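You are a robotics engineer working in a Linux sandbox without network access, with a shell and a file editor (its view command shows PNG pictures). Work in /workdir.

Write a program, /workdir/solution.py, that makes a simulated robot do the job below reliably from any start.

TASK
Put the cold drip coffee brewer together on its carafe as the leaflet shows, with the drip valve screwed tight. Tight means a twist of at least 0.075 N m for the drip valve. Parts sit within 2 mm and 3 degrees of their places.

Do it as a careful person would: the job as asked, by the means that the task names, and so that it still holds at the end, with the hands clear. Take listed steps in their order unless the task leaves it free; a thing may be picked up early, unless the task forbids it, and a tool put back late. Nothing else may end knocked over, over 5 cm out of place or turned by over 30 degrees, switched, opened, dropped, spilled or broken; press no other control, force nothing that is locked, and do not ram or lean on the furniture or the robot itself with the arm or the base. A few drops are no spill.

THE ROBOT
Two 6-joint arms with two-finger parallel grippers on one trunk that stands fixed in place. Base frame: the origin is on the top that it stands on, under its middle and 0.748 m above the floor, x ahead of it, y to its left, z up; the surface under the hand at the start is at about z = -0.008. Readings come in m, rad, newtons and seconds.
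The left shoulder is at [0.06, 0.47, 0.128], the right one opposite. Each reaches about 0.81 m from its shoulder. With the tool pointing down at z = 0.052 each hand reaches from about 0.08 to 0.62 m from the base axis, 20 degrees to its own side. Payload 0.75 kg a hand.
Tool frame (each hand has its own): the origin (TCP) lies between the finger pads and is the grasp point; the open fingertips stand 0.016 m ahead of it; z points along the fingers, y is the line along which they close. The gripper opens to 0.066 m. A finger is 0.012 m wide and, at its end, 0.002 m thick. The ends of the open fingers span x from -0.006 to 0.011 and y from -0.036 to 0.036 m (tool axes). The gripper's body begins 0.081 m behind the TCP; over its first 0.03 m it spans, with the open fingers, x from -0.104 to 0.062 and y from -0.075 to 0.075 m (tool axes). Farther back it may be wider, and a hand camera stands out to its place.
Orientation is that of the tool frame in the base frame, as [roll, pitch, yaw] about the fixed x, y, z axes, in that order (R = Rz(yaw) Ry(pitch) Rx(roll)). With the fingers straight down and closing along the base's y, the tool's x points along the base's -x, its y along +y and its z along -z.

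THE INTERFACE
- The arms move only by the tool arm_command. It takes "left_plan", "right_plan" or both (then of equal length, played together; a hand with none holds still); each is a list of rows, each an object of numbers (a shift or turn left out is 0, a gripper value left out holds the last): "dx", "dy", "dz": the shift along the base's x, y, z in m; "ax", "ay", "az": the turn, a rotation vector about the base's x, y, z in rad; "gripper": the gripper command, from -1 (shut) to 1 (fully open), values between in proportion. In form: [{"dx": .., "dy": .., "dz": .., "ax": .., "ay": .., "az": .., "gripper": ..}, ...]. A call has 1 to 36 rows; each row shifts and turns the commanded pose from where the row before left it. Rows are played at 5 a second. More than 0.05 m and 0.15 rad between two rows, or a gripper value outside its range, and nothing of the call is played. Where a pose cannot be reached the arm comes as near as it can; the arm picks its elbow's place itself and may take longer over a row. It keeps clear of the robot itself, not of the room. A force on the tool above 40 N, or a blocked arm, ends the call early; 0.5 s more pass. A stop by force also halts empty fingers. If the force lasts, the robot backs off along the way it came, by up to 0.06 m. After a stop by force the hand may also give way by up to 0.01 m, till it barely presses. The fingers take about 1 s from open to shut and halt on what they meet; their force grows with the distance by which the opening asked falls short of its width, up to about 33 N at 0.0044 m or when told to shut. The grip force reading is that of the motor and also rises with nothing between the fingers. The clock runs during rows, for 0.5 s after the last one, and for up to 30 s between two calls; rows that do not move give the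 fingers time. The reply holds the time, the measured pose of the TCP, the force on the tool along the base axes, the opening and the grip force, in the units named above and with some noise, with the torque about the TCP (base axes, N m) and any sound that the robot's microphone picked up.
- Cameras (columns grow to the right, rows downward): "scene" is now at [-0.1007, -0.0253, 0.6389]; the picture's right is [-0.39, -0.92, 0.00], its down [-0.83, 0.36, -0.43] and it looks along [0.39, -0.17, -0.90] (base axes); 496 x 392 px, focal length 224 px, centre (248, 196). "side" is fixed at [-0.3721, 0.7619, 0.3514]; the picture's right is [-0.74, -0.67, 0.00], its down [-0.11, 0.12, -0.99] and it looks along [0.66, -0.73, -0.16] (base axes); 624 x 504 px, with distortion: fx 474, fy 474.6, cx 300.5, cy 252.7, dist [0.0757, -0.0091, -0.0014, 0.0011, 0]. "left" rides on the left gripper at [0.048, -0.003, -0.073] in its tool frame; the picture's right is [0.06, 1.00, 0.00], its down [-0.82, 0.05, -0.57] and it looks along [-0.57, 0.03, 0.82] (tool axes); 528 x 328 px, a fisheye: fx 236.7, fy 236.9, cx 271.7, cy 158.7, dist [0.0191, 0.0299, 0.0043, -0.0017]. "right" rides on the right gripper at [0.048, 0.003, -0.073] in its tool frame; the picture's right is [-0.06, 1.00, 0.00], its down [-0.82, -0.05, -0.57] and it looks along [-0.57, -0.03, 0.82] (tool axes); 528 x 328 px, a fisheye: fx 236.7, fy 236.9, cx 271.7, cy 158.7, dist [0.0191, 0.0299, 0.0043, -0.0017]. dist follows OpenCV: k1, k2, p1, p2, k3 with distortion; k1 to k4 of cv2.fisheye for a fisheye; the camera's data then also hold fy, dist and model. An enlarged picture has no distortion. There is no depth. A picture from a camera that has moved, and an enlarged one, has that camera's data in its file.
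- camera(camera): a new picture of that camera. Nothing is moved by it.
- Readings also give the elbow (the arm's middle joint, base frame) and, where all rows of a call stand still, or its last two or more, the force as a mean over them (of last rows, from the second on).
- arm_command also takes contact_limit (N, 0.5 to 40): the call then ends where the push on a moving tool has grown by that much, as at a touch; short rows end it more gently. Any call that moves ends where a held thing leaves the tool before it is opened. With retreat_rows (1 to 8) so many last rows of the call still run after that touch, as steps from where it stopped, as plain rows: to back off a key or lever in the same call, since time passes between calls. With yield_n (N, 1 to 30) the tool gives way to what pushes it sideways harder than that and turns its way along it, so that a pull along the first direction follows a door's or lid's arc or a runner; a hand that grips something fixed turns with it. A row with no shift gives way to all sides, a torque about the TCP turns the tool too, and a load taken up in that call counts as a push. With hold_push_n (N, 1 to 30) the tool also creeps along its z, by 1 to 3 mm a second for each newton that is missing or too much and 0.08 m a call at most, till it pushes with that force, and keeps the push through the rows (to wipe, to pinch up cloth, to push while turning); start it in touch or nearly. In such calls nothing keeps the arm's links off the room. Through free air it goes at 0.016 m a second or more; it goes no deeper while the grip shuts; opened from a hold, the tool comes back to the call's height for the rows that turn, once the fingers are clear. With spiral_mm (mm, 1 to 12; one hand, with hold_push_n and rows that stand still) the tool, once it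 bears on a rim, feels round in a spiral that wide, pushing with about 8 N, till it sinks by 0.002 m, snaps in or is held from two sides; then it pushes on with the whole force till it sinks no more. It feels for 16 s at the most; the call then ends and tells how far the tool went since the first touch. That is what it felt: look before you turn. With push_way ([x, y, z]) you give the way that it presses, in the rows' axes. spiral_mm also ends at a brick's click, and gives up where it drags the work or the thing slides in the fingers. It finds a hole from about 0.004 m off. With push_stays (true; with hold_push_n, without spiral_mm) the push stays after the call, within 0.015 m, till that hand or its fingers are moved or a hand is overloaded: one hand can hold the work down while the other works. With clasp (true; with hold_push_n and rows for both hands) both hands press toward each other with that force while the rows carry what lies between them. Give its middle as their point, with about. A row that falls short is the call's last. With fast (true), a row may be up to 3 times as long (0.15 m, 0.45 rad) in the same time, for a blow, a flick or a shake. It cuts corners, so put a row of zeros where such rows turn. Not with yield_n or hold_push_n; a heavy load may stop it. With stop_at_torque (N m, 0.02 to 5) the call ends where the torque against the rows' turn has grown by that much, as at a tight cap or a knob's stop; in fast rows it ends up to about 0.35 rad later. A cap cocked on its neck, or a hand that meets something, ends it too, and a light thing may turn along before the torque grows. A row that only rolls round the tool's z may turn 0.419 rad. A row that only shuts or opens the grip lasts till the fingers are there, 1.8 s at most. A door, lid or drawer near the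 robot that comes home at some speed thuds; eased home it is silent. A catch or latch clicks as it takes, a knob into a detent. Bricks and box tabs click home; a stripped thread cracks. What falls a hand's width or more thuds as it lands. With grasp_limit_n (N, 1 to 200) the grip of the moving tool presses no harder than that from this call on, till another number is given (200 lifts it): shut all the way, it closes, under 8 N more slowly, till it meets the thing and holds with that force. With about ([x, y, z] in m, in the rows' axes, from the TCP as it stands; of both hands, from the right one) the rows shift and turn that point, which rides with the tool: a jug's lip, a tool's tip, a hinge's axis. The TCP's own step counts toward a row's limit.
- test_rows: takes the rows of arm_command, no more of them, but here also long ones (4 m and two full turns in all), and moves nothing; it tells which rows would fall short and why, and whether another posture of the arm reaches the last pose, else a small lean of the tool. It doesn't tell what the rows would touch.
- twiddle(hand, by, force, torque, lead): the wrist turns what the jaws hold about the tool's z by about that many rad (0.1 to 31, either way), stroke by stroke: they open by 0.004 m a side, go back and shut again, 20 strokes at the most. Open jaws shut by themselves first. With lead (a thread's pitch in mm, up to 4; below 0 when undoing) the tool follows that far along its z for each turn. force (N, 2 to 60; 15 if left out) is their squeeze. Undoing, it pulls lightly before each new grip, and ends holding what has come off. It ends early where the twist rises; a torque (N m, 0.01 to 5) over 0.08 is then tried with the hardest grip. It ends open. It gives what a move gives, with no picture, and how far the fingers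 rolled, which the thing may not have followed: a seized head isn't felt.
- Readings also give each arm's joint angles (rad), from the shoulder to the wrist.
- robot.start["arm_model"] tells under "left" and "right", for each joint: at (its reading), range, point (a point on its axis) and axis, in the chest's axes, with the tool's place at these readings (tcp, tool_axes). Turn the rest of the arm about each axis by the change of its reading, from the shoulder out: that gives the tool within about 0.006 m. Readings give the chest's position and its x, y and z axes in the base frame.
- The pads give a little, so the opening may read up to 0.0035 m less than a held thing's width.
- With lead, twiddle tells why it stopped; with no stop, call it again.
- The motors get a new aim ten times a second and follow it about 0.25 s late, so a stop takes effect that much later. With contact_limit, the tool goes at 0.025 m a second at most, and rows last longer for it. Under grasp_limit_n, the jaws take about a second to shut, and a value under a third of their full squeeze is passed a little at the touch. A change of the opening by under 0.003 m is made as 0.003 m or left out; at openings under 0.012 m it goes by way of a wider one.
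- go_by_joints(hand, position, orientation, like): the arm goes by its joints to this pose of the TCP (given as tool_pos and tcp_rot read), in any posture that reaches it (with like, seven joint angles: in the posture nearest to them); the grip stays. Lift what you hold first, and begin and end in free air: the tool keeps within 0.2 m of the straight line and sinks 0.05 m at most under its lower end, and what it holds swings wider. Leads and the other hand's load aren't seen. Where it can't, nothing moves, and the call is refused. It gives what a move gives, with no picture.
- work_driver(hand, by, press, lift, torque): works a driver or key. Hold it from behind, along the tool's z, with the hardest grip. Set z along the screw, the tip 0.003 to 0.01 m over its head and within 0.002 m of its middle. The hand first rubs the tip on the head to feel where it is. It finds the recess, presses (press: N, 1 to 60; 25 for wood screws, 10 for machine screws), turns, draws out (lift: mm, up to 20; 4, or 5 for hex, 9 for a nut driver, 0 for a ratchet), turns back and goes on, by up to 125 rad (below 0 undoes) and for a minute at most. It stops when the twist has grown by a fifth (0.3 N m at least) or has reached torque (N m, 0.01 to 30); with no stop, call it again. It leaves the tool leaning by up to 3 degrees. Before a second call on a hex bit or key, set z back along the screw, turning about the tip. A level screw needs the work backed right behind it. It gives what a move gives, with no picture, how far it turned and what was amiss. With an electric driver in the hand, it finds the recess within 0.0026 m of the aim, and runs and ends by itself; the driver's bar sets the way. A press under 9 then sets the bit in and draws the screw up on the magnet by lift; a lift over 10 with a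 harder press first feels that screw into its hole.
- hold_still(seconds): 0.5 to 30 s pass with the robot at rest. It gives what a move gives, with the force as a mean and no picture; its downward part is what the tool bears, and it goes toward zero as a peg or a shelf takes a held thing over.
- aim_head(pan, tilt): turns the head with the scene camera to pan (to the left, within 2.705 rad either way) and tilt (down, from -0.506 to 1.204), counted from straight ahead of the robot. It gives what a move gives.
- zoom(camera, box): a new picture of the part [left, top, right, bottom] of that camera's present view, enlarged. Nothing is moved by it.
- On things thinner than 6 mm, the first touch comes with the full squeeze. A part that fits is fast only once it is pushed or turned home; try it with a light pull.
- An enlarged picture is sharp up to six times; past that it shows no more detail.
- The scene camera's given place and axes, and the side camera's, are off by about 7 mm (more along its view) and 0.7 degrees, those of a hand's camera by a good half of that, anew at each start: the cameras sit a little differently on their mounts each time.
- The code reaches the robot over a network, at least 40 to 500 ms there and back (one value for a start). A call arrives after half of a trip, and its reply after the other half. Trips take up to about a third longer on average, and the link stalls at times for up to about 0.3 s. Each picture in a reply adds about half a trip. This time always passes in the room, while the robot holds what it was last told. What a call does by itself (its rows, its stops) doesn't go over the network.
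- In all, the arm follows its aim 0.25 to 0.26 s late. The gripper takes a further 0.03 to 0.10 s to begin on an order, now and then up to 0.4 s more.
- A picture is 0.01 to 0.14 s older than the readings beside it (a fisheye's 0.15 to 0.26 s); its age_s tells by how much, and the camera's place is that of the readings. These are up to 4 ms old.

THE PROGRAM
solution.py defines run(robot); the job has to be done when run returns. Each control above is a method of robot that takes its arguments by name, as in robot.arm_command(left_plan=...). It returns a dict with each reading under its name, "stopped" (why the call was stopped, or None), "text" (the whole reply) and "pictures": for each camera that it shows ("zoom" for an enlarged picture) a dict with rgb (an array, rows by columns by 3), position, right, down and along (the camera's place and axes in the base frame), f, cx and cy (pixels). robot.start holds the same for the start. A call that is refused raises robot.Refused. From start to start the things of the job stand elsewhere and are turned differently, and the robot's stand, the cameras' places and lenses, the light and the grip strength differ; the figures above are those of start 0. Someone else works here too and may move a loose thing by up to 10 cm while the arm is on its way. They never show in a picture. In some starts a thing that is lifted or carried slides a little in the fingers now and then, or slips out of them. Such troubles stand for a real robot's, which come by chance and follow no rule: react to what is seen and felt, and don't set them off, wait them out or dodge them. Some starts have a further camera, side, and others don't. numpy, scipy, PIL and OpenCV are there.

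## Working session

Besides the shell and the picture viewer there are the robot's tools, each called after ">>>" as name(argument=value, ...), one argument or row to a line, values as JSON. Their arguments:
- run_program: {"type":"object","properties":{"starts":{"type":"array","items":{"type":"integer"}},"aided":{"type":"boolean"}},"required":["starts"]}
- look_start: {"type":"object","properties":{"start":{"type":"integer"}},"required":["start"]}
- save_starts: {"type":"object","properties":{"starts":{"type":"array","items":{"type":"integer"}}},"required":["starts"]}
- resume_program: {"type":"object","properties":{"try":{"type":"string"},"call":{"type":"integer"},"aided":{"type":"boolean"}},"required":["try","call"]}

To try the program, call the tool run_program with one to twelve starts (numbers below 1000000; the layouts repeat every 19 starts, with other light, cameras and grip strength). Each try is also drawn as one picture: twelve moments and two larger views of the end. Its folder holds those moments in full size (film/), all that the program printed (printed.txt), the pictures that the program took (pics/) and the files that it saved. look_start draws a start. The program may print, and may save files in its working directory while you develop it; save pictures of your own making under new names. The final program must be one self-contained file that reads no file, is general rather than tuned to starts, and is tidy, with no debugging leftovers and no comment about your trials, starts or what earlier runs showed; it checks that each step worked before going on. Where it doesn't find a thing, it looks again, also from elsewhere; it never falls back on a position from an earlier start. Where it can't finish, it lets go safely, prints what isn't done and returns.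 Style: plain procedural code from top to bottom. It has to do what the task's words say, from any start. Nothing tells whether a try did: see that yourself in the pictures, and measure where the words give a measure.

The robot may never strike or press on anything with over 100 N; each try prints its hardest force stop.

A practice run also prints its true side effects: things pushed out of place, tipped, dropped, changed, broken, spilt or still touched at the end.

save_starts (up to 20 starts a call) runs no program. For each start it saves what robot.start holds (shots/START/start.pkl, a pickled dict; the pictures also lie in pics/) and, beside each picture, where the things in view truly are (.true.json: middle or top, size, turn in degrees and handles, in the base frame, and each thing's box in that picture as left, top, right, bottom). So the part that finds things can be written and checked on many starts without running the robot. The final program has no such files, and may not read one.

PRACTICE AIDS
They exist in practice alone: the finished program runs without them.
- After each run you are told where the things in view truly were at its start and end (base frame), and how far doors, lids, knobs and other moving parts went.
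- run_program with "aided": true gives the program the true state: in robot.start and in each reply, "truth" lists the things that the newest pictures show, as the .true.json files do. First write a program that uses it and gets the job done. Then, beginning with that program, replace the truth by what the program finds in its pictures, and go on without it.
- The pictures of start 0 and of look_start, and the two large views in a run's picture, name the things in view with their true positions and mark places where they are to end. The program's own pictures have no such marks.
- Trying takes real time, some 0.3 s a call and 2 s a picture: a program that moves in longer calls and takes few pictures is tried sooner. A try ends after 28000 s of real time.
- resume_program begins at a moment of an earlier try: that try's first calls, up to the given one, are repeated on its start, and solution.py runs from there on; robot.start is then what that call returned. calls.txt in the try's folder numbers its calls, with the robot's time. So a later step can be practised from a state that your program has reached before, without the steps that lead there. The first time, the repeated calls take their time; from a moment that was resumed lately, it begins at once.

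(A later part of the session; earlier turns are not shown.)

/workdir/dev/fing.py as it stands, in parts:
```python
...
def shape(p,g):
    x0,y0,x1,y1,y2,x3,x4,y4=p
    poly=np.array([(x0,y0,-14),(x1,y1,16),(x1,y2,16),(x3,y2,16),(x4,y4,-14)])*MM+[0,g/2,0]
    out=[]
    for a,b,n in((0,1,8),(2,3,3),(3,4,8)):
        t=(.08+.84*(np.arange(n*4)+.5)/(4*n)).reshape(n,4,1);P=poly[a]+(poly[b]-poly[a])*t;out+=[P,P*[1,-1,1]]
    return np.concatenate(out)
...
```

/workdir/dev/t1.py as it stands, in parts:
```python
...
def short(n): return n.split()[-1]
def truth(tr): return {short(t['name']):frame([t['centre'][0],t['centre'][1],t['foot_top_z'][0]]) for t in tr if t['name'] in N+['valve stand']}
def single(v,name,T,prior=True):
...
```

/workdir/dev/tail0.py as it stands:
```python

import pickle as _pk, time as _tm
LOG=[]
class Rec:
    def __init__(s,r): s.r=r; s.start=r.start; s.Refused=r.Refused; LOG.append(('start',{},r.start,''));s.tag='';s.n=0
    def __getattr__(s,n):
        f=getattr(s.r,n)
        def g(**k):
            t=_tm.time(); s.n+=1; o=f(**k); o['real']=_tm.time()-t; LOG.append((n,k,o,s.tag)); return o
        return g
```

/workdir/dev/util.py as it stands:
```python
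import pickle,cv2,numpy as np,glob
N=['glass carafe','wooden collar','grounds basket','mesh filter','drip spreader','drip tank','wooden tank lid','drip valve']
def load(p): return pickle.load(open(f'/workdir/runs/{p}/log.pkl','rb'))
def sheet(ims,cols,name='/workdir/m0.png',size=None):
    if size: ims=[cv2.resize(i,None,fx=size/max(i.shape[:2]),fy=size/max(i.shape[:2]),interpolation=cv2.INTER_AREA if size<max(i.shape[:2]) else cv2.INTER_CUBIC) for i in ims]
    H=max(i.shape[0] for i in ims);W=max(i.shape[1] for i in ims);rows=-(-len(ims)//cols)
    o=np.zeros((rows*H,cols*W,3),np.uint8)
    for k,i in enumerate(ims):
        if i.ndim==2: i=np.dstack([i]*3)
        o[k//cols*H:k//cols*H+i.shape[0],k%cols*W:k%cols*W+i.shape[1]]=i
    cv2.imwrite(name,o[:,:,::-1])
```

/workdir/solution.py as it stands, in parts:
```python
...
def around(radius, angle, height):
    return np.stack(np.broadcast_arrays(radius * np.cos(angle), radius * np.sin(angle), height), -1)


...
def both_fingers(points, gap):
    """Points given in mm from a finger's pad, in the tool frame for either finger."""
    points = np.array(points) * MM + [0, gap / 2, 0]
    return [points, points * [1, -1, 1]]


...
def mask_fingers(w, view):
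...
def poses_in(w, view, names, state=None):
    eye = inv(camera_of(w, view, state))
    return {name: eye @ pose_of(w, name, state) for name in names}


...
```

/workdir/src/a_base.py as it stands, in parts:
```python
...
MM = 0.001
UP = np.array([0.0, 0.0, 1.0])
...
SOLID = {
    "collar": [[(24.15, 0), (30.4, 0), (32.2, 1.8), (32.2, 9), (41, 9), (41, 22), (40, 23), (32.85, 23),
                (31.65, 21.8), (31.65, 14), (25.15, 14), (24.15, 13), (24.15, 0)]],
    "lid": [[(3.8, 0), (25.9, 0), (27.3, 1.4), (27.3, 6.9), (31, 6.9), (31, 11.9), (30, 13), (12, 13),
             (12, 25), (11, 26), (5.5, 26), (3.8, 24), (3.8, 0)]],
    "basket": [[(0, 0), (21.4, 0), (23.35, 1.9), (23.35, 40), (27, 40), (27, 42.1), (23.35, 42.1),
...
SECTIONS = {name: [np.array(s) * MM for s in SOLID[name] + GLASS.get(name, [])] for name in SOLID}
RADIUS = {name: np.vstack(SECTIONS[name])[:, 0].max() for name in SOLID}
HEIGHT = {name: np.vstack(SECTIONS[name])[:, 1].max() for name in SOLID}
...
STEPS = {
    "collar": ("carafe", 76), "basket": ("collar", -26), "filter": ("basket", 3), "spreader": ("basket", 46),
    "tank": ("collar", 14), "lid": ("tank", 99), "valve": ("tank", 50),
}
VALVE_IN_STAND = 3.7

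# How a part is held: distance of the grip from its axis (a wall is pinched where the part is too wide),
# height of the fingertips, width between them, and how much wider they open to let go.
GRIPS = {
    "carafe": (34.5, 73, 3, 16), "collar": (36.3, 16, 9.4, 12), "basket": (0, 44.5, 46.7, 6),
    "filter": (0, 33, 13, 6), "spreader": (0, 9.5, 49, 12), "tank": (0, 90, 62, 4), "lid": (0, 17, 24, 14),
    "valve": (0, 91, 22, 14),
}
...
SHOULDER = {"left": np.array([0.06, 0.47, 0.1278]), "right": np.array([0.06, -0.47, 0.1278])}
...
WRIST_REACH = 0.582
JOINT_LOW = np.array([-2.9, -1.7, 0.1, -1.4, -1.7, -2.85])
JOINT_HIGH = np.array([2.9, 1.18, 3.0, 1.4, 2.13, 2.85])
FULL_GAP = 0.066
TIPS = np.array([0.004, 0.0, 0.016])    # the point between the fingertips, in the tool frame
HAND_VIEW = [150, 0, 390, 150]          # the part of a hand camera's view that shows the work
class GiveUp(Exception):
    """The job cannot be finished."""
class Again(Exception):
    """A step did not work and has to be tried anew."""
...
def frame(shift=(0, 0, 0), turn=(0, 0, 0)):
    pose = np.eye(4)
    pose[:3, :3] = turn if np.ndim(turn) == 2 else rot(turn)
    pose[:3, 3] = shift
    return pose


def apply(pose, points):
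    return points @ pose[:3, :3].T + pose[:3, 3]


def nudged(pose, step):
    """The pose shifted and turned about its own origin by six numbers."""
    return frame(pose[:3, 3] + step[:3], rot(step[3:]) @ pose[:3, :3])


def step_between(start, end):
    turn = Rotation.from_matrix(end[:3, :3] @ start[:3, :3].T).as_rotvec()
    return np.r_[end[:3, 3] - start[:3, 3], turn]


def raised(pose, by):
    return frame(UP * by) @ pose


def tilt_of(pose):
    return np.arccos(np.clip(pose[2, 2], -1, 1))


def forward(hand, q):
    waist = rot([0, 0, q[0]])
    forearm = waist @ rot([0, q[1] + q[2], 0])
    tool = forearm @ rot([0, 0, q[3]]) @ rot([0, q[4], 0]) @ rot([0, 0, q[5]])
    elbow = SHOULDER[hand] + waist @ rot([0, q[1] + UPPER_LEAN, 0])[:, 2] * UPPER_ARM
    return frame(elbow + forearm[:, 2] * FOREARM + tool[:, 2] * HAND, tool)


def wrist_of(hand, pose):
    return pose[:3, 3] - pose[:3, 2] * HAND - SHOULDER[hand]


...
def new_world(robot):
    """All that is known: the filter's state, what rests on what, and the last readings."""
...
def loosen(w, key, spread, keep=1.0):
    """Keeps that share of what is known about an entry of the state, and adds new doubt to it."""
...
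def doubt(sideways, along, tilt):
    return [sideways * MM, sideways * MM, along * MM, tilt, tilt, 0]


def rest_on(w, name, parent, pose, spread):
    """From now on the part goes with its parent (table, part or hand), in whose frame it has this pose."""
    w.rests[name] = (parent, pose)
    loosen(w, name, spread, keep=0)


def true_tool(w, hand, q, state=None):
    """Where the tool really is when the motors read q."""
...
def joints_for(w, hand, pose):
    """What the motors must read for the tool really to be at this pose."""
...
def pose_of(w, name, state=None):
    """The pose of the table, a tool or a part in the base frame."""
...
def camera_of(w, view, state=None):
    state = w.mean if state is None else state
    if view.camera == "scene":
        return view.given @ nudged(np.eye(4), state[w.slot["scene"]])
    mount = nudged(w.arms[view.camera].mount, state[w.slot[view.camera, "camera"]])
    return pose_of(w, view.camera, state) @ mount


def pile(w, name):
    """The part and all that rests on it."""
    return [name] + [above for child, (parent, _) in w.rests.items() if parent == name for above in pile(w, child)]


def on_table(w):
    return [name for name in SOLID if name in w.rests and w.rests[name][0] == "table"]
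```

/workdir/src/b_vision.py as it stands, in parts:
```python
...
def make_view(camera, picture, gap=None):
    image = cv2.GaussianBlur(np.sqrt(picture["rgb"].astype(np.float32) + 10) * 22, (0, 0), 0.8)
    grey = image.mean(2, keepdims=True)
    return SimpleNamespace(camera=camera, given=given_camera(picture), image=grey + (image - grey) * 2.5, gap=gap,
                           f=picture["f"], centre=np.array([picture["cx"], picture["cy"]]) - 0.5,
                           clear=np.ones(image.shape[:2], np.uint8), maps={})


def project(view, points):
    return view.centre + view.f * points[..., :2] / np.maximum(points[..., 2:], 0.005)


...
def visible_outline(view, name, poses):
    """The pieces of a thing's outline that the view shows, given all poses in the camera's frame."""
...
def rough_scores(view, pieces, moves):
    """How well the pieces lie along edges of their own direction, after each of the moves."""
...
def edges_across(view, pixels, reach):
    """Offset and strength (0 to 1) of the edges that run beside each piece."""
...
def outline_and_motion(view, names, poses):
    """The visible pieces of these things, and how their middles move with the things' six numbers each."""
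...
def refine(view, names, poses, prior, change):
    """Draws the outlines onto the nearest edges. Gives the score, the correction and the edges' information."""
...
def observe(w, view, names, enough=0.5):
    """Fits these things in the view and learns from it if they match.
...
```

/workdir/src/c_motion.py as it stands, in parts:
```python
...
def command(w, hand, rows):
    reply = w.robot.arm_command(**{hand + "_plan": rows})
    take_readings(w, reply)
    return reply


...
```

View /workdir/m0.png

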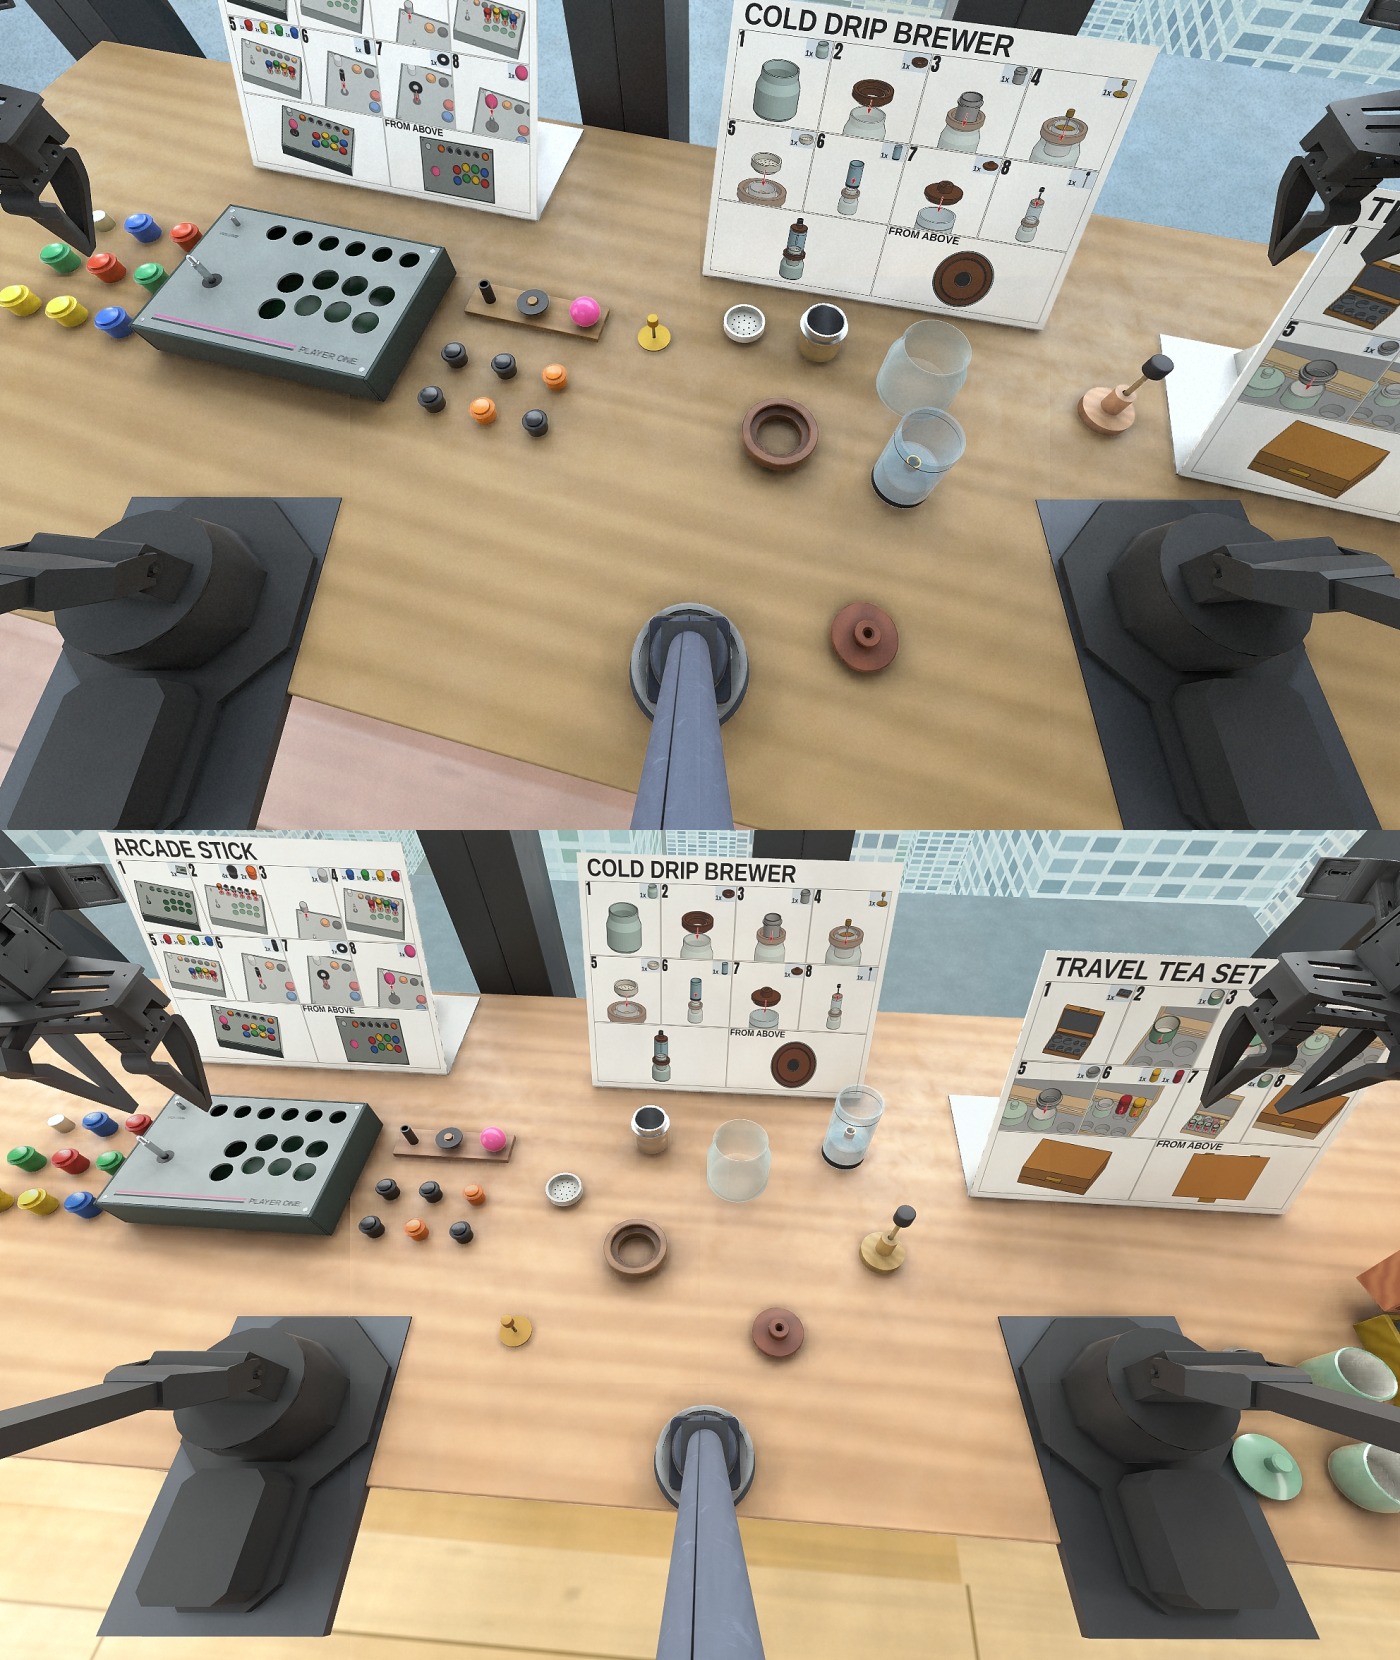

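```bash
cd /workdir/src && cat > d_survey.py <<'EOF'
# ---------------------------------------------------------------- looking from the head

def take_overview(w):
    """One sharp picture of the table, put together from enlarged tiles."""
    height, width = w.robot.start["pictures"]["scene"]["rgb"].shape[:2]
    wide, high = width // 4, height // 4
    tiles = [[w.robot.zoom(camera="scene", box=[left, top, left + wide, top + high])["pictures"]["zoom"]
              for left in range(0, width, wide)] for top in range(high // 2, height - high, high)]
    rgb = np.vstack([np.hstack([tile["rgb"] for tile in row]) for row in tiles])
    return make_view("scene", {**tiles[0][0], "rgb": rgb})


def best_place(w, view, name, attitude):
    """Searches the table for the part, with what rests on it. Gives the best score and pose."""
    names = pile(w, name)
    group = {n: attitude @ inv(pose_of(w, name)) @ pose_of(w, n) for n in names}
    table = inv(camera_of(w, view)) @ pose_of(w, "table")
    shifts = np.mgrid[-0.04:0.04:0.002, -0.04:0.04:0.002, 0:1].reshape(3, -1).T
    rough = []
    for patch in np.mgrid[0:0.57:0.08, -0.6:0.61:0.08, 0:1].reshape(3, -1).T:
        pieces, _ = outline_and_motion(view, names, {n: table @ frame(patch) @ group[n] for n in names})
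        if len(pieces) >= 25:
            scores = rough_scores(view, pieces, (shifts @ table[:3, :3].T)[:, None])
            rough.append((scores.max(), frame(patch + shifts[scores.argmax()])))
    prior = np.kron(np.ones((len(names),) * 2), np.diag(np.square(doubt(8, 8, 0))))
    prior += np.diag(np.square(doubt(1, 1, 0.015) * len(names)))
    fits = [(0.0, None)]
    for _, place in sorted(rough, key=lambda r: -r[0])[:5]:
        poses = {n: table @ place @ group[n] for n in names}
        fits.append((refine(view, names, poses, prior, np.zeros(len(prior)))[0], place @ attitude))
    w.dbg=(sorted([r[0] for r in rough])[::-1][:5],[f[0] for f in fits[1:]])
    return max(fits, key=lambda fit: fit[0])


EOF
cd ../dev && cat > env.py <<'EOF'
import glob,json,time,sys,pickle
from util import load,sheet,N
for _f in sorted(glob.glob('/workdir/src/*.py')): exec(compile(open(_f).read(),_f,'exec'))
np.set_printoptions(suppress=True,linewidth=220,precision=2)
def short(n): return n.split()[-1]
def truth(tr): return {short(t['name']):np.array([t['centre'][0],t['centre'][1],t['foot_top_z'][0]]) for t in tr if t['name'] in N+['valve stand']}
def draw(view,rgb,names,poses,scale=1):
    im=cv2.resize(rgb,None,fx=scale,fy=scale,interpolation=cv2.INTER_CUBIC)
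    for name in names:
        P=visible_outline(view,name,poses)
        if not len(P): continue
        uv=project(view,P);o,s=edges_across(view,uv,3);m=(s*np.exp(-.5*o**2/2)).max(1)
        for q,g in zip(uv,m):
            for p in q[1:3]: cv2.circle(im,tuple(int(c) for c in np.round(((p+.5)*scale-.5)*16)),16,(0,255,0) if g>.4 else (255,0,0),-1,cv2.LINE_AA,4)
    return im
EOF
cat > s1.py <<'EOF'
from env import *
for run in sys.argv[1:]:
    L=load(run);Z=iter([o for n,k,o,t in L if n=='zoom' and k['camera']=='scene'])
    w=new_world(SimpleNamespace(start=L[0][2],zoom=lambda **k:next(Z)))
    T=truth(json.load(open('truth%d.json'%(int(run.split('start')[1])%19))).values())
    v=take_overview(w)
    for n in SOLID: rest_on(w,n,'table',frame([9,0,0]),[0]*6)
    rest_on(w,'valve','stand',frame(UP*.0037),doubt(1.5,.5,.015))
    for n in on_table(w):
        t=time.time();s,P=best_place(w,v,n,np.eye(4));t1=time.time()
        rest_on(w,n,'table',P,doubt(30,.3,.003));s2=observe(w,v,pile(w,n))
        print('%-9s'%n,np.array(w.dbg[0]),np.array(w.dbg[1]),'%.2f'%s2,(pose_of(w,n)[:3,3]-T[n])*1000,'%.1f %.1f'%(t1-t,time.time()-t1))
EOF
export OMP_NUM_THREADS=1; python s1.py 009_start{1,2,5}
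```

```text
collar    [0.48 0.34 0.32 0.28 0.23] [0.82 0.35 0.46 0.34 0.44] 0.82 [0.84 8.72 2.67] 2.1 0.1
lid       [0.46 0.25 0.25 0.24 0.23] [0.83 0.51 0.61 0.45 0.48] 0.83 [0.88 8.38 2.98] 1.3 0.1
basket    [0.4  0.38 0.36 0.27 0.26] [0.79 0.71 0.47 0.51 0.48] 0.80 [1.55 7.19 3.42] 1.2 0.1
tank      [0.39 0.27 0.22 0.18 0.18] [0.81 0.41 0.44 0.45 0.44] 0.81 [0.35 5.73 3.61] 2.3 0.1
spreader  [0.44 0.36 0.33 0.33 0.33] [0.93 0.47 0.64 0.47 0.69] 0.93 [0.26 6.05 3.58] 0.8 0.1
stand     [0.37 0.29 0.2  0.18 0.16] [0.94 0.54 0.48 0.55 0.46] 0.94 [0.1  5.17 3.32] 1.3 0.2
filter    [0.48 0.22 0.21 0.2  0.19] [0.97 0.59 0.61 0.42 0.47] 0.97 [0.05 5.29 3.3 ] 0.6 0.1
carafe    [0.28 0.28 0.27 0.25 0.23] [0.7  0.5  0.52 0.3  0.46] 0.70 [0.75 4.9  3.94] 2.0 0.1
collar    [0.44 0.34 0.3  0.25 0.24] [0.8  0.49 0.39 0.42 0.41] 0.81 [-3.3  -3.34  4.6 ] 1.9 0.1
lid       [0.42 0.29 0.28 0.28 0.27] [0.82 0.45 0.57 0.5  0.41] 0.82 [-3.07 -1.8   6.39] 1.2 0.1
basket    [0.42 0.36 0.29 0.29 0.29] [0.8  0.67 0.47 0.48 0.43] 0.80 [-1.21 -2.03  6.74] 1.2 0.1
tank      [0.4  0.21 0.2  0.2  0.16] [0.83 0.42 0.42 0.47 0.42] 0.84 [-4.67 -3.46  6.12] 2.4 0.1
spreader  [0.42 0.33 0.33 0.33 0.32] [0.89 0.7  0.51 0.7  0.53] 0.89 [-3.46 -1.52  6.06] 0.7 0.1
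stand     [0.4  0.26 0.2  0.19 0.15] [0.92 0.51 0.54 0.43 0.4 ] 0.92 [-5.62 -2.84  5.93] 1.1 0.1
filter    [0.48 0.22 0.21 0.2  0.19] [0.95 0.59 0.47 0.61 0.42] 0.95 [-3.79 -1.63  5.9 ] 0.6 0.1
carafe    [0.33 0.26 0.26 0.25 0.25] [0.67 0.47 0.49 0.48 0.43] 0.65 [-3.1  -3.67  7.19] 1.9 0.1
collar    [0.49 0.31 0.26 0.25 0.23] [0.81 0.42 0.41 0.39 0.42] 0.81 [2.75 1.92 0.89] 1.9 0.1
lid       [0.48 0.27 0.27 0.27 0.27] [0.84 0.51 0.41 0.56 0.41] 0.84 [1.26 2.73 1.29] 1.2 0.1
basket    [0.41 0.4  0.36 0.31 0.31] [0.63 0.77 0.53 0.52 0.53] 0.77 [2.45 2.03 1.97] 1.0 0.1
tank      [0.41 0.36 0.22 0.21 0.2 ] [0.78 0.78 0.41 0.47 0.43] 0.78 [0.45 1.1  1.68] 2.1 0.1
spreader  [0.48 0.36 0.35 0.3  0.29] [0.91 0.58 0.58 0.51 0.47] 0.91 [0.28 1.83 1.73] 0.6 0.1Traceback (most recent call last):
  File "/workdir/dev/s1.py", line 12, in <module>
    print('%-9s'%n,np.array(w.dbg[0]),np.array(w.dbg[1]),'%.2f'%s2,(pose_of(w,n)[:3,3]-T[n])*1000,'%.1f %.1f'%(t1-t,time.time()-t1))
                                                                                       ~^^^
KeyError: 'stand'
```

```bash
cd /workdir/src && python - <<'EOF'
s=open('d_survey.py').read()
s=s.replace("    w.dbg=(sorted([r[0] for r in rough])[::-1][:5],[f[0] for f in fits[1:]])\n","")
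s=s.replace("""            rough.append(""","""            for other in known:
                scores[norm((patch + shifts - pose_of(w, other)[:3, 3])[:, :2], axis=1) < RADIUS[other]] = 0
            rough.append(""").replace("def best_place(w, view, name, attitude):","def best_place(w, view, name, attitude, known):")
s+='''def survey(w):
    """Moves the arms out of the picture, checks where the parts are, and searches for those not there."""
    for hand in w.arms:
        park(w, hand)
    w.robot.aim_head(pan=0.0, tilt=1.04)
    view = w.overview = take_overview(w)
    known = [name for name in on_table(w) if (observe(w, view, pile(w, name), SURE[name]) or 0) >= SURE[name]]
    for name in on_table(w):
        if name not in known:
            score, pose = best_place(w, view, name, np.eye(4), known)
            if score < SURE[name]:
                raise GiveUp(f"I cannot find the {name}")
            rest_on(w, name, "table", pose, doubt(30, 0.3, 0.003))
            observe(w, view, pile(w, name))
            known.append(name)
    w.surveyed = True


# ---------------------------------------------------------------- looking from a hand

def hand_view(w, hand):
    arm = w.arms[hand]
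    view = make_view(hand, w.robot.zoom(camera=hand, box=HAND_VIEW)["pictures"]["zoom"], arm.gap)
    keep = np.exp(-0.02 - norm((arm.q - arm.last_look) * [1, 1, 1, 1, 1, 0.3]) / 0.6)
    loosen(w, (hand, "wander"), np.multiply(w.spread[hand, "wander"], np.sqrt(1 - keep ** 2)), keep)
    arm.last_look = arm.q
    if arm.held is None:
        observe(w, view, [hand], 0.7)
    mask_fingers(w, view)
    return view


def look(w, hand, wanted=None):
    """Looks at the held part and at the things on the table. The wanted one has to be where it was."""
    view = hand_view(w, hand)
    held = w.arms[hand].held
    if held:
        loosen(w, held, doubt(1.5, 2, 0.03))
        if (observe(w, view, [held], 0.45) or 0) < 0.45:
            raise Again(f"the {held} is not in the hand as it should be")
    for name in sorted(on_table(w), key=lambda n: n != wanted):
        if name == wanted:
            loosen(w, name, doubt(1, 0, 0))
        score = observe(w, view, pile(w, name))
        if name == wanted and (score or 0) < 0.5:
            w.surveyed = False
            raise Again(f"the {name} is not where it was")
    w.arms[hand].looks += 1


'''
open('d_survey.py','w').write(s)
s=open('a_base.py').read()
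s=s.replace('''VALVE_IN_STAND = 3.7
''','''VALVE_IN_STAND = 3.7

# The share of a part's outline that has to lie on edges for the head's camera to be sure of it.
SURE = {"collar": 0.62, "lid": 0.66, "basket": 0.64, "tank": 0.6, "spreader": 0.74, "stand": 0.7, "valve": 0.75,
        "filter": 0.72, "carafe": 0.54}
''')
open('a_base.py','w').write(s)
EOF
cat >> c_motion.py <<'EOF'
def set_gap(w, hand, gap):
    row = {"gripper": float(np.clip(2 * gap / FULL_GAP - 1, -1, 1))}
    command(w, hand, [row, row])


def settle(w, hand, pose, within=0.5 * MM):
    """Brings the tool to a pose near by, correcting until the readings agree."""
    for _ in range(6):
        drive(w, hand, line(w, hand, pose_of(w, hand), pose), stride=0.012)
        miss = step_between(pose_of(w, hand), pose)
        if norm(miss[:2]) < within and abs(miss[2]) < 3 * within and norm(miss[3:5]) < 10 * within:
            return


def within_reach(w, hand, pose):
    """The readings for a pose, with the tool leaning outward as far as the arm's length demands."""
    outward = (pose[:3, 3] - SHOULDER[hand]) * [1, 1, 0]
    for lean in np.arange(0, 1.3, 0.04):
        q = joints_for(w, hand, nudged(pose, np.r_[0, 0, 0, np.cross(outward, UP) * lean / norm(outward)]))
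        if norm(wrist_of(hand, forward(hand, q))) < WRIST_REACH + 0.006:
            break
    return q


def reachable(w, hand, pose):
    q = joints_for(w, hand, pose)
    return norm(wrist_of(hand, forward(hand, q))) < WRIST_REACH and all(q > JOINT_LOW) and all(q < JOINT_HIGH)


def line(w, hand, start, end):
    step = step_between(start, end)
    count = int(norm(step[:3]) / 0.025) + 1
    return [within_reach(w, hand, nudged(start, step * (i + 1) / count)) for i in range(count)]


def hand_points(w, hand, gap):
    """Points on the fingers, their rail, both camera housings and the held part, in the tool frame."""
    finger = [(x, 3 + 0.41 * back, 16 - back) for back in range(0, 70, 10) for x in (-0.37 * back, 2, 9 + 0.3 * back)]
    body = [(x, y, -68) for x in (-32, 0, 32) for y in range(-75, 76, 25)]
    body += [(x, y, z) for x, z in ((45, -64), (68, -70), (-60, -115), (-85, -105), (-106, -103)) for y in (-20, 20)]
    points = both_fingers(finger, gap) + [np.array(body) * MM]
    held = w.arms[hand].held
    if held:
        corners = np.vstack(SECTIONS[held])
        rings = around(corners[:, :1], np.linspace(0, 2 * np.pi, 12, endpoint=False), corners[:, 1:])
        points.append(apply(inv(pose_of(w, hand)) @ pose_of(w, held), rings.reshape(-1, 3)))
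    return np.vstack(points)


def obstacles(w, but=()):
    """Upright cylinders (x, y, radius, top) around the parts, the head's pole and the arms' feet."""
    found = [(0, 0, 0.05, 1)] + [(*shoulder[:2], 0.075, 0.09) for shoulder in SHOULDER.values()]
    for name in (n for foot in on_table(w) for n in pile(w, foot) if n not in but):
        pose = pose_of(w, name)
        x, y, z = apply(pose, UP * HEIGHT[name] / 2)
        sine, cosine = np.sin(tilt_of(pose)), abs(pose[2, 2])
        found.append((x, y, RADIUS[name] + sine * HEIGHT[name] / 2, z + cosine * HEIGHT[name] / 2 + sine * RADIUS[name]))
    return np.array(found)


def clearance(points, cylinders):
    aside = norm(points[:, None, :2] - cylinders[:, :2], axis=2) - cylinders[:, 2]
    return np.maximum(aside, points[:, 2:] - cylinders[:, 3]).min()


def travel(w, hand, goal):
    """Goes up, across and down to a pose, high enough to pass over all that stands in the way."""
    start = pose_of(w, hand)
    points, cylinders = hand_points(w, hand, w.arms[hand].gap), obstacles(w)
    for height in np.arange(max(start[2, 3], goal[2, 3]), 0.5, 0.015):
        rise = line(w, hand, start, raised(start, height - start[2, 3]))
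        above = raised(goal, height - goal[2, 3])
        arrival = within_reach(w, hand, above)
        count = int(max(norm(above[:3, 3] - start[:3, 3]) / 0.03, abs(arrival - rise[-1]).max() / 0.12)) + 2
        across = list(np.linspace(rise[-1], arrival, count)[1:])
        swept = np.vstack([apply(true_tool(w, hand, q), points) for q in np.linspace(rise[-1], arrival, 2 * count)])
        if clearance(swept, cylinders) > min(0.008 + 0.002 * count, 0.025):
            break
    else:
        raise Again("there is no free way")
    drive(w, hand, rise + across + line(w, hand, above, goal))


def park(w, hand):
    pose = frame(SHOULDER[hand] + [0.19, 0, 0.17], [0, np.pi, 0])
    if norm(step_between(pose_of(w, hand), pose)[:3]) > 0.03:
        travel(w, hand, pose)


def best_pose(w, hand, choices, lift, gap, but):
    """The tool pose that the arm reaches, also from so much higher up, with the most room around it."""
    points, cylinders = hand_points(w, hand, gap), obstacles(w, but)
    places = [pose_of(w, name)[:2, 3] for name in on_table(w)] + [SHOULDER["right"][:2], (0, 0), choices[0][:2, 3]]
    yard = cv2.convexHull(np.array(places, np.float32))
    rated = []
    for pose in choices:
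        if norm(wrist_of(hand, raised(pose, lift))) > WRIST_REACH + 0.05:
            continue
        placed = apply(pose, points)
        room = clearance(placed, cylinders)
        if room > 0.003 and reachable(w, hand, raised(pose, lift)) and reachable(w, hand, pose):
            q = joints_for(w, hand, pose)
            overhang = -min(cv2.pointPolygonTest(yard, (x, y), True) for x, y, _ in placed)
            cost = -min(room, 0.02) + 0.15 * max(overhang, 0.03) + 0.1 * (np.pi - tilt_of(pose)) + 0.001 * abs(q[5])
            rated.append((cost, pose))
    return min(rated, key=lambda r: r[0])[1] if rated else None


def lower(w, hand, goal, press=0.0):
    """Lowers the tool to a pose in small steps. Gives how far above it the tool was held up.

    The arm is soft, so asking for a few mm more than it can go presses with a few newtons only.
    """
    arm = w.arms[hand]
    ask = left = pose_of(w, hand)[2, 3] - goal[2, 3]
    while ask > -press and left - ask < 0.005:
        ask = max(-press, ask - np.clip(ask / 3, 0.003, 0.008))
        aim = joints_for(w, hand, raised(goal, ask))
        drive(w, hand, [aim], stride=0.005, free=False)
        left = pose_of(w, hand)[2, 3] - goal[2, 3]
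        aside = joints_for(w, hand, raised(goal, max(left, ask))) - arm.q
        arm.lag[arm.way, np.arange(6)] += np.clip(0.7 * aside, -0.002, 0.002)
    return left


EOF
cat > e_skills.py <<'EOF'
# ---------------------------------------------------------------- taking and placing

YAWS = np.linspace(0, 2 * np.pi, 36, endpoint=False)


def upright(pose):
    return frame(pose[:3, 3])


def foot_of(w, name):
    parent = w.rests[name][0]
    return name if parent == "table" else foot_of(w, parent)


def grip_frame(name, lean):
    """The tool's pose in the frame of a part that it holds."""
    aside, height = np.array(GRIPS[name][:2]) * MM
    return frame([0, aside, height], [0, np.pi - lean, 0]) @ frame(-TIPS)


def approach_gap(name):
    return min(FULL_GAP, GRIPS[name][2] * MM + 0.018)


def choose_grip(w, hand, name, leans):
    part = upright(pose_of(w, name))
    choices = [part @ frame(turn=UP * yaw) @ grip_frame(name, lean) for lean in leans for yaw in YAWS]
    return best_pose(w, hand, choices, 0.05, approach_gap(name), pile(w, foot_of(w, name)))


def get_to_know(w, hand, name, grip):
    """Looks at a part from well above, from several sides, to learn the errors of this arm."""
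    for turn, lift in ((0, 0.12), (0.7, 0.1), (-0.7, 0.09)):
        pose = raised(nudged(grip, np.r_[0, 0, 0, UP * turn]), lift)
        if abs(within_reach(w, hand, pose)[5]) < JOINT_HIGH[5]:
            travel(w, hand, pose)
            look(w, hand, foot_of(w, name))


def pick(w, hand, name, grip):
    arm, foot = w.arms[hand], foot_of(w, name)
    grip = inv(upright(pose_of(w, name))) @ grip
    depth = HEIGHT[name] - GRIPS[name][1] * MM

    def target():
        level = UP * GRIPS[name][1] * MM
        return frame(apply(pose_of(w, name), level) - level) @ grip

    set_gap(w, hand, FULL_GAP)
    if arm.looks < 2:
        get_to_know(w, hand, name, target())
    travel(w, hand, raised(target(), depth + 0.04))
    look(w, hand, foot)
    settle(w, hand, raised(target(), depth + 0.012), MM)
    look(w, hand, foot)
    set_gap(w, hand, approach_gap(name))
    settle(w, hand, raised(target(), depth + 0.005))
    if lower(w, hand, target()) > 0.003:
        raise Again(f"the fingers met something over the {name}")
    set_gap(w, hand, 0)
    if abs(arm.gap - GRIPS[name][2] * MM) > 0.004 or arm.gap < MM:
        raise Again(f"the fingers did not close on the {name}")
    rest_on(w, name, hand, inv(pose_of(w, hand)) @ pose_of(w, name), doubt(1, 1, 0.04))
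    arm.held = name
    look(w, hand)
    start = pose_of(w, hand)
    drive(w, hand, line(w, hand, start, raised(start, 0.06 if name == "valve" else 0.035)), stride=0.01)
    look(w, hand)


def holding_at(w, hand, seat, yaw):
    """The tool's pose that sets the held part upright with its foot at seat, turned by yaw."""
    return frame(seat, UP * yaw) @ inv(pose_of(w, w.arms[hand].held)) @ pose_of(w, hand)


def let_go(w, hand, parent, spread):
    arm = w.arms[hand]
    name, arm.held = arm.held, None
    rest_on(w, name, parent, inv(pose_of(w, parent)) @ pose_of(w, name), spread)
    set_gap(w, hand, sum(GRIPS[name][2:]) * MM)
    start = pose_of(w, hand)
    drive(w, hand, line(w, hand, start, raised(start, 0.045)), stride=0.01)
    set_gap(w, hand, FULL_GAP)


def put_on(w, hand, name):
    """Sets the held part into its place in the brewer."""
    parent, rise = STEPS[name]

    def seat():
        return apply(pose_of(w, parent), UP * rise * MM)

    stack = pile(w, "carafe")
    sink = max(pose_of(w, n)[2, 3] + HEIGHT[n] for n in stack) - seat()[2]
    choices = [holding_at(w, hand, seat(), yaw) for yaw in YAWS]
    pose = best_pose(w, hand, choices, sink + 0.02, w.arms[hand].gap, stack)
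    if pose is None:
        raise GiveUp(f"the {name}'s place is out of reach")
    yaw = next(yaw for yaw, choice in zip(YAWS, choices) if choice is pose)
    travel(w, hand, raised(pose, sink + 0.025) @ frame([-0.02 - RADIUS[name], 0, 0]))
    look(w, hand, "carafe")
    settle(w, hand, raised(holding_at(w, hand, seat(), yaw), sink + 0.014), MM)
    look(w, hand)
    settle(w, hand, raised(holding_at(w, hand, seat(), yaw), sink + 0.006))
    left = lower(w, hand, holding_at(w, hand, seat(), yaw), press=0.002)
    look(w, hand)
    if name == "valve":
        return
    let_go(w, hand, parent, doubt(1.5, 1.5, 0.03))
    look(w, hand, "carafe")


EOF
cat > ../dev/tail.py <<'EOF'

_depth=[0];_W=[None];_out=open('trace.txt','w')
def _note(*a):
    print('%4d'%_W[0].robot.n,'  '*_depth[0],*a,file=_out,flush=True)
def _f(v,k=1000,p=1): return '['+' '.join('%.*f'%(p,x*k) for x in v)+']'
def _trace(name,after=None):
    f=globals()[name]
    def g(w,*a,**k):
        _W[0]=w
        if not after: _note(name,*[x for x in a if isinstance(x,str)])
        n=w.robot.n;_depth[0]+=1
        try: r=f(w,*a,**k)
        except (Again,GiveUp) as e:
            if not getattr(e,'seen',0): _note('!!',repr(e));e.seen=1
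            raise
        finally: _depth[0]-=1
        if after: _note(name,after(w,r,*a,**k),'n=%d'%(w.robot.n-n))
        return r
    globals()[name]=g
def _miss(w,h,pose):
    m=step_between(pose,pose_of(w,h));return _f(m[:3])+_f(m[3:],57.3)
_obs=observe
def observe(w,view,names,*a,**k):
    before=poses_in(w,view,names);r=_obs(w,view,names,*a,**k)
    if r is not None:
        now=poses_in(w,view,[*w.rests,*names]);n=names[-1]
        LOG.append(('obs',dict(names=names,score=r,poses=now,camera=view.camera,gap=view.gap,call=w.robot.n,clear=np.packbits(view.clear)),{},''))
        if n in SOLID:
            P=pose_of(w,n);par=w.rests[n][0];rel=P[:3,3]-pose_of(w,par)[:3,3];ax=P[:2,2]
            if par in w.arms: Q=inv(pose_of(w,par))@P;rel=apply(Q,UP*GRIPS[n][1]*MM)-TIPS;ax=Q[:2,2]
            d=camera_of(w,view)[:3,:3]@step_between(before[n],now[n])[:3]
            _note('obs','+'.join(x[:4] for x in names),'%.2f'%r,'d',_f(d),'on',par,_f(rel),'ax',_f(ax,57.3))
        elif r<.7 or w.arms[n].looks<1: _note('obs',n,'%.2f'%r,_f(w.mean[w.slot[n,'camera']]))
    return r
_drv=drive
def drive(w,hand,path,*a,**k):
    q0=w.arms[hand].q;r=_drv(w,hand,path,*a,**k);arm=w.arms[hand]
    LOG.append(('drive',dict(hand=hand,q0=q0,goal=path[-1],q=arm.q,order=arm.order,way=arm.way.copy(),free=k.get('free',True),call=w.robot.n),{},''))
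    return r
for _n in 'survey pick put_on let_go get_to_know set_down shift screw_in'.split():
    if _n in globals(): _trace(_n)
_trace('settle',lambda w,r,h,pose,*a,**k:_miss(w,h,pose));_trace('travel',lambda w,r,h,pose,*a,**k:_f(pose[:3,3],p=0)+_miss(w,h,pose));_trace('lower',lambda w,r,h,pose,*a,**k:_miss(w,h,pose))
_trace('set_gap',lambda w,r,h,g:'%.1f->%.1f'%(g*1000,w.arms[h].gap*1000))
_run=run
def run(robot):
    t=_tm.time()
    try: _run(Rec(robot))
    finally:
        _pk.dump(LOG,open('log.pkl','wb'));w=_W[0];r=w.robot;w.robot=None;_pk.dump(w,open('world.pkl','wb'));print('real %.0f s, calls %.0f s'%(_tm.time()-t,sum(o.get('real',0) for n,k,o,t in LOG)))
EOF
cat > ../dev/r1.py <<'EOF'
def run(robot):
    w = new_world(robot)
    for name in SOLID:
        rest_on(w, name, "table", frame([-9, 0, 0]), doubt(0, 0, 0))
    rest_on(w, "valve", "stand", frame(UP * VALVE_IN_STAND * MM), doubt(1.5, 0.5, 0.015))
    survey(w)
    for name in STEPS:
        pick(w, "right", name, choose_grip(w, "right", name, [0, .1, .2, .3]))
        put_on(w, "right", name)
EOF
cd .. && cat src/*.py dev/r1.py dev/tail0.py dev/tail.py > solution.py
```

```text
(no output)
```

>>> run_program(
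  starts=[0],
  aided=true,
)

```text
start 0: the program crashed; ended at 49 s after 24 calls; force stops 0; side effects: none; picture: runs/010_start0/film.png
truly, at the start (base frame, m): glass carafe middle [0.133, -0.227, 0.034], turned -19.0 degrees; wooden collar middle [0.184, -0.097, 0.003], turned 153.0 degrees; grounds basket middle [0.292, -0.099, 0.018], turned 164.0 degrees; mesh filter middle [0.335, 0.04, 0.012], turned 157.0 degrees; drip spreader middle [0.444, 0.006, 0.0], turned -74.0 degrees; drip tank middle [0.319, -0.276, 0.045], turned -141.0 degrees; wooden tank lid middle [0.191, -0.365, 0.005], turned 86.0 degrees; drip valve middle [0.352, -0.43, 0.047], turned 57.0 degrees; arcade stick case middle [0.361, 0.508, 0.037], turned -96.0 degrees; valve stand middle [0.353, -0.431, 0.014], turned -123.0 degrees; shaft sleeve middle [0.405, 0.297, 0.014], turned 84.0 degrees; arcade stick leaflet middle [0.663, 0.477, 0.125], turned -96.0 degrees; small black button middle [0.317, 0.312, 0.004], turned 84.0 degrees; small black button middle [0.256, 0.318, 0.004], turned 84.0 degrees; dust washer middle [0.399, 0.24, 0.013], turned 84.0 degrees; tea set leaflet middle [0.36, -0.713, 0.125], turned -96.0 degrees
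truly, at the end (base frame, m): glass carafe middle [0.133, -0.227, 0.034], turned -19.0 degrees; wooden collar middle [0.21, -0.047, 0.003], turned 153.0 degrees; grounds basket middle [0.292, -0.099, 0.018], turned 164.0 degrees; mesh filter middle [0.335, 0.04, 0.012], turned 157.0 degrees; drip spreader middle [0.444, 0.006, 0.0], turned -74.0 degrees; drip tank middle [0.319, -0.276, 0.045], turned -141.0 degrees; wooden tank lid middle [0.191, -0.365, 0.005], turned 86.0 degrees; drip valve middle [0.352, -0.43, 0.047], turned 57.0 degrees; small black button middle [0.244, 0.196, 0.004], turned 84.0 degrees; arcade stick case middle [0.361, 0.508, 0.037], turned -96.0 degrees; small orange button middle [0.304, 0.19, 0.004], turned 84.0 degrees; small black button middle [0.256, 0.318, 0.004], turned 84.0 degrees; small black button middle [0.317, 0.312, 0.004], turned 84.0 degrees; ball top middle [0.392, 0.174, 0.016], turned 84.0 degrees; small orange button middle [0.25, 0.257, 0.004], turned 84.0 degrees; shaft sleeve middle [0.405, 0.297, 0.014], turned 84.0 degrees
real 51 s, calls 36 s
Traceback (most recent call last):
  File "solution.py", line 928, in run
    try: _run(Rec(robot))
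         ~~~~^^^^^^^^^^^^
  File "solution.py", line 870, in run
    pick(w, "right", name, choose_grip(w, "right", name, [0, .1, .2, .3]))
    ~~~~^^^^^^^^^^^^^^^^^^^^^^^^^^^^^^^^^^^^^^^^^^^^^^^^^^^^^^^^^^^^^^^^^^
  File "solution.py", line 893, in g
    try: r=f(w,*a,**k)
           ~^^^^^^^^^^
  File "solution.py", line 803, in pick
    look(w, hand, foot)
    ~~~~^^^^^^^^^^^^^^^
  File "solution.py", line 747, in look
    raise Again(f"the {name} is not where it was")
<run_path>.Again: the collar is not where it was
```

```bash
cd /workdir; cat runs/010_start0/trace.txt | head -90
```

```text
   0  survey
   1    travel [250 470 298][-2.2 2.0 6.0][0.1 -0.8 -0.0] n=1
   2    travel [250 -470 298][-2.9 0.3 3.5][0.0 -0.4 0.1] n=1
  15    obs coll 0.80 d [6.6 -1.3 -17.6] on table [179.9 -86.6 -0.0] ax [0.0 -0.0]
  15    obs lid 0.83 d [0.1 -0.1 0.5] on table [188.4 -353.5 0.0] ax [0.0 0.0]
  15    obs bask 0.81 d [-0.4 1.1 1.5] on table [288.5 -88.9 0.0] ax [0.0 -0.0]
  15    obs tank 0.83 d [-0.9 0.7 0.1] on table [316.2 -266.7 0.0] ax [-0.0 -0.1]
  15    obs spre 0.90 d [-0.9 0.3 -0.3] on table [439.5 16.4 -0.0] ax [0.0 0.0]
  15    obs stan+valv 0.94 d [1.4 -0.5 -0.7] on stand [-0.7 0.6 3.6] ax [-0.1 -0.2]
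  15    obs filt 0.93 d [0.1 -0.7 -0.1] on table [330.0 49.3 -0.0] ax [-0.0 -0.0]
  15    obs cara 0.70 d [0.3 0.2 0.3] on table [130.7 -220.5 0.0] ax [0.0 -0.1]
  15  pick right collar
  16    set_gap 66.0->65.9 n=1
  16    get_to_know right collar
  17      travel [144 -80 145][-3.2 -1.9 -2.5][-0.1 0.2 0.3] n=1
  18      obs right 0.94 [-1.0 -2.2 -1.6 -0.1 -0.7 3.8]
  18      obs coll 0.81 d [4.4 -4.2 -0.3] on table [179.3 -91.8 -0.0] ax [0.0 0.0]
  19      travel [144 -80 125][0.6 -0.4 -0.0][-0.3 0.4 -0.1] n=1
  20      obs coll 0.84 d [0.8 0.1 0.1] on table [179.4 -91.6 -0.0] ax [0.0 0.0]
  21      travel [144 -80 115][1.1 -0.6 -0.5][-0.2 -0.9 0.2] n=1
  22      obs coll 0.86 d [-0.6 -0.4 -0.2] on table [179.1 -91.9 -0.0] ax [0.0 0.0]
  23    travel [144 -82 71][1.9 -0.1 1.1][0.0 -0.0 -0.5] n=1
  24    obs coll 0.08 d [0.0 0.0 0.0] on table [179.1 -91.9 -0.0] ax [0.0 0.0]
  24    !! Again('the collar is not where it was')
```

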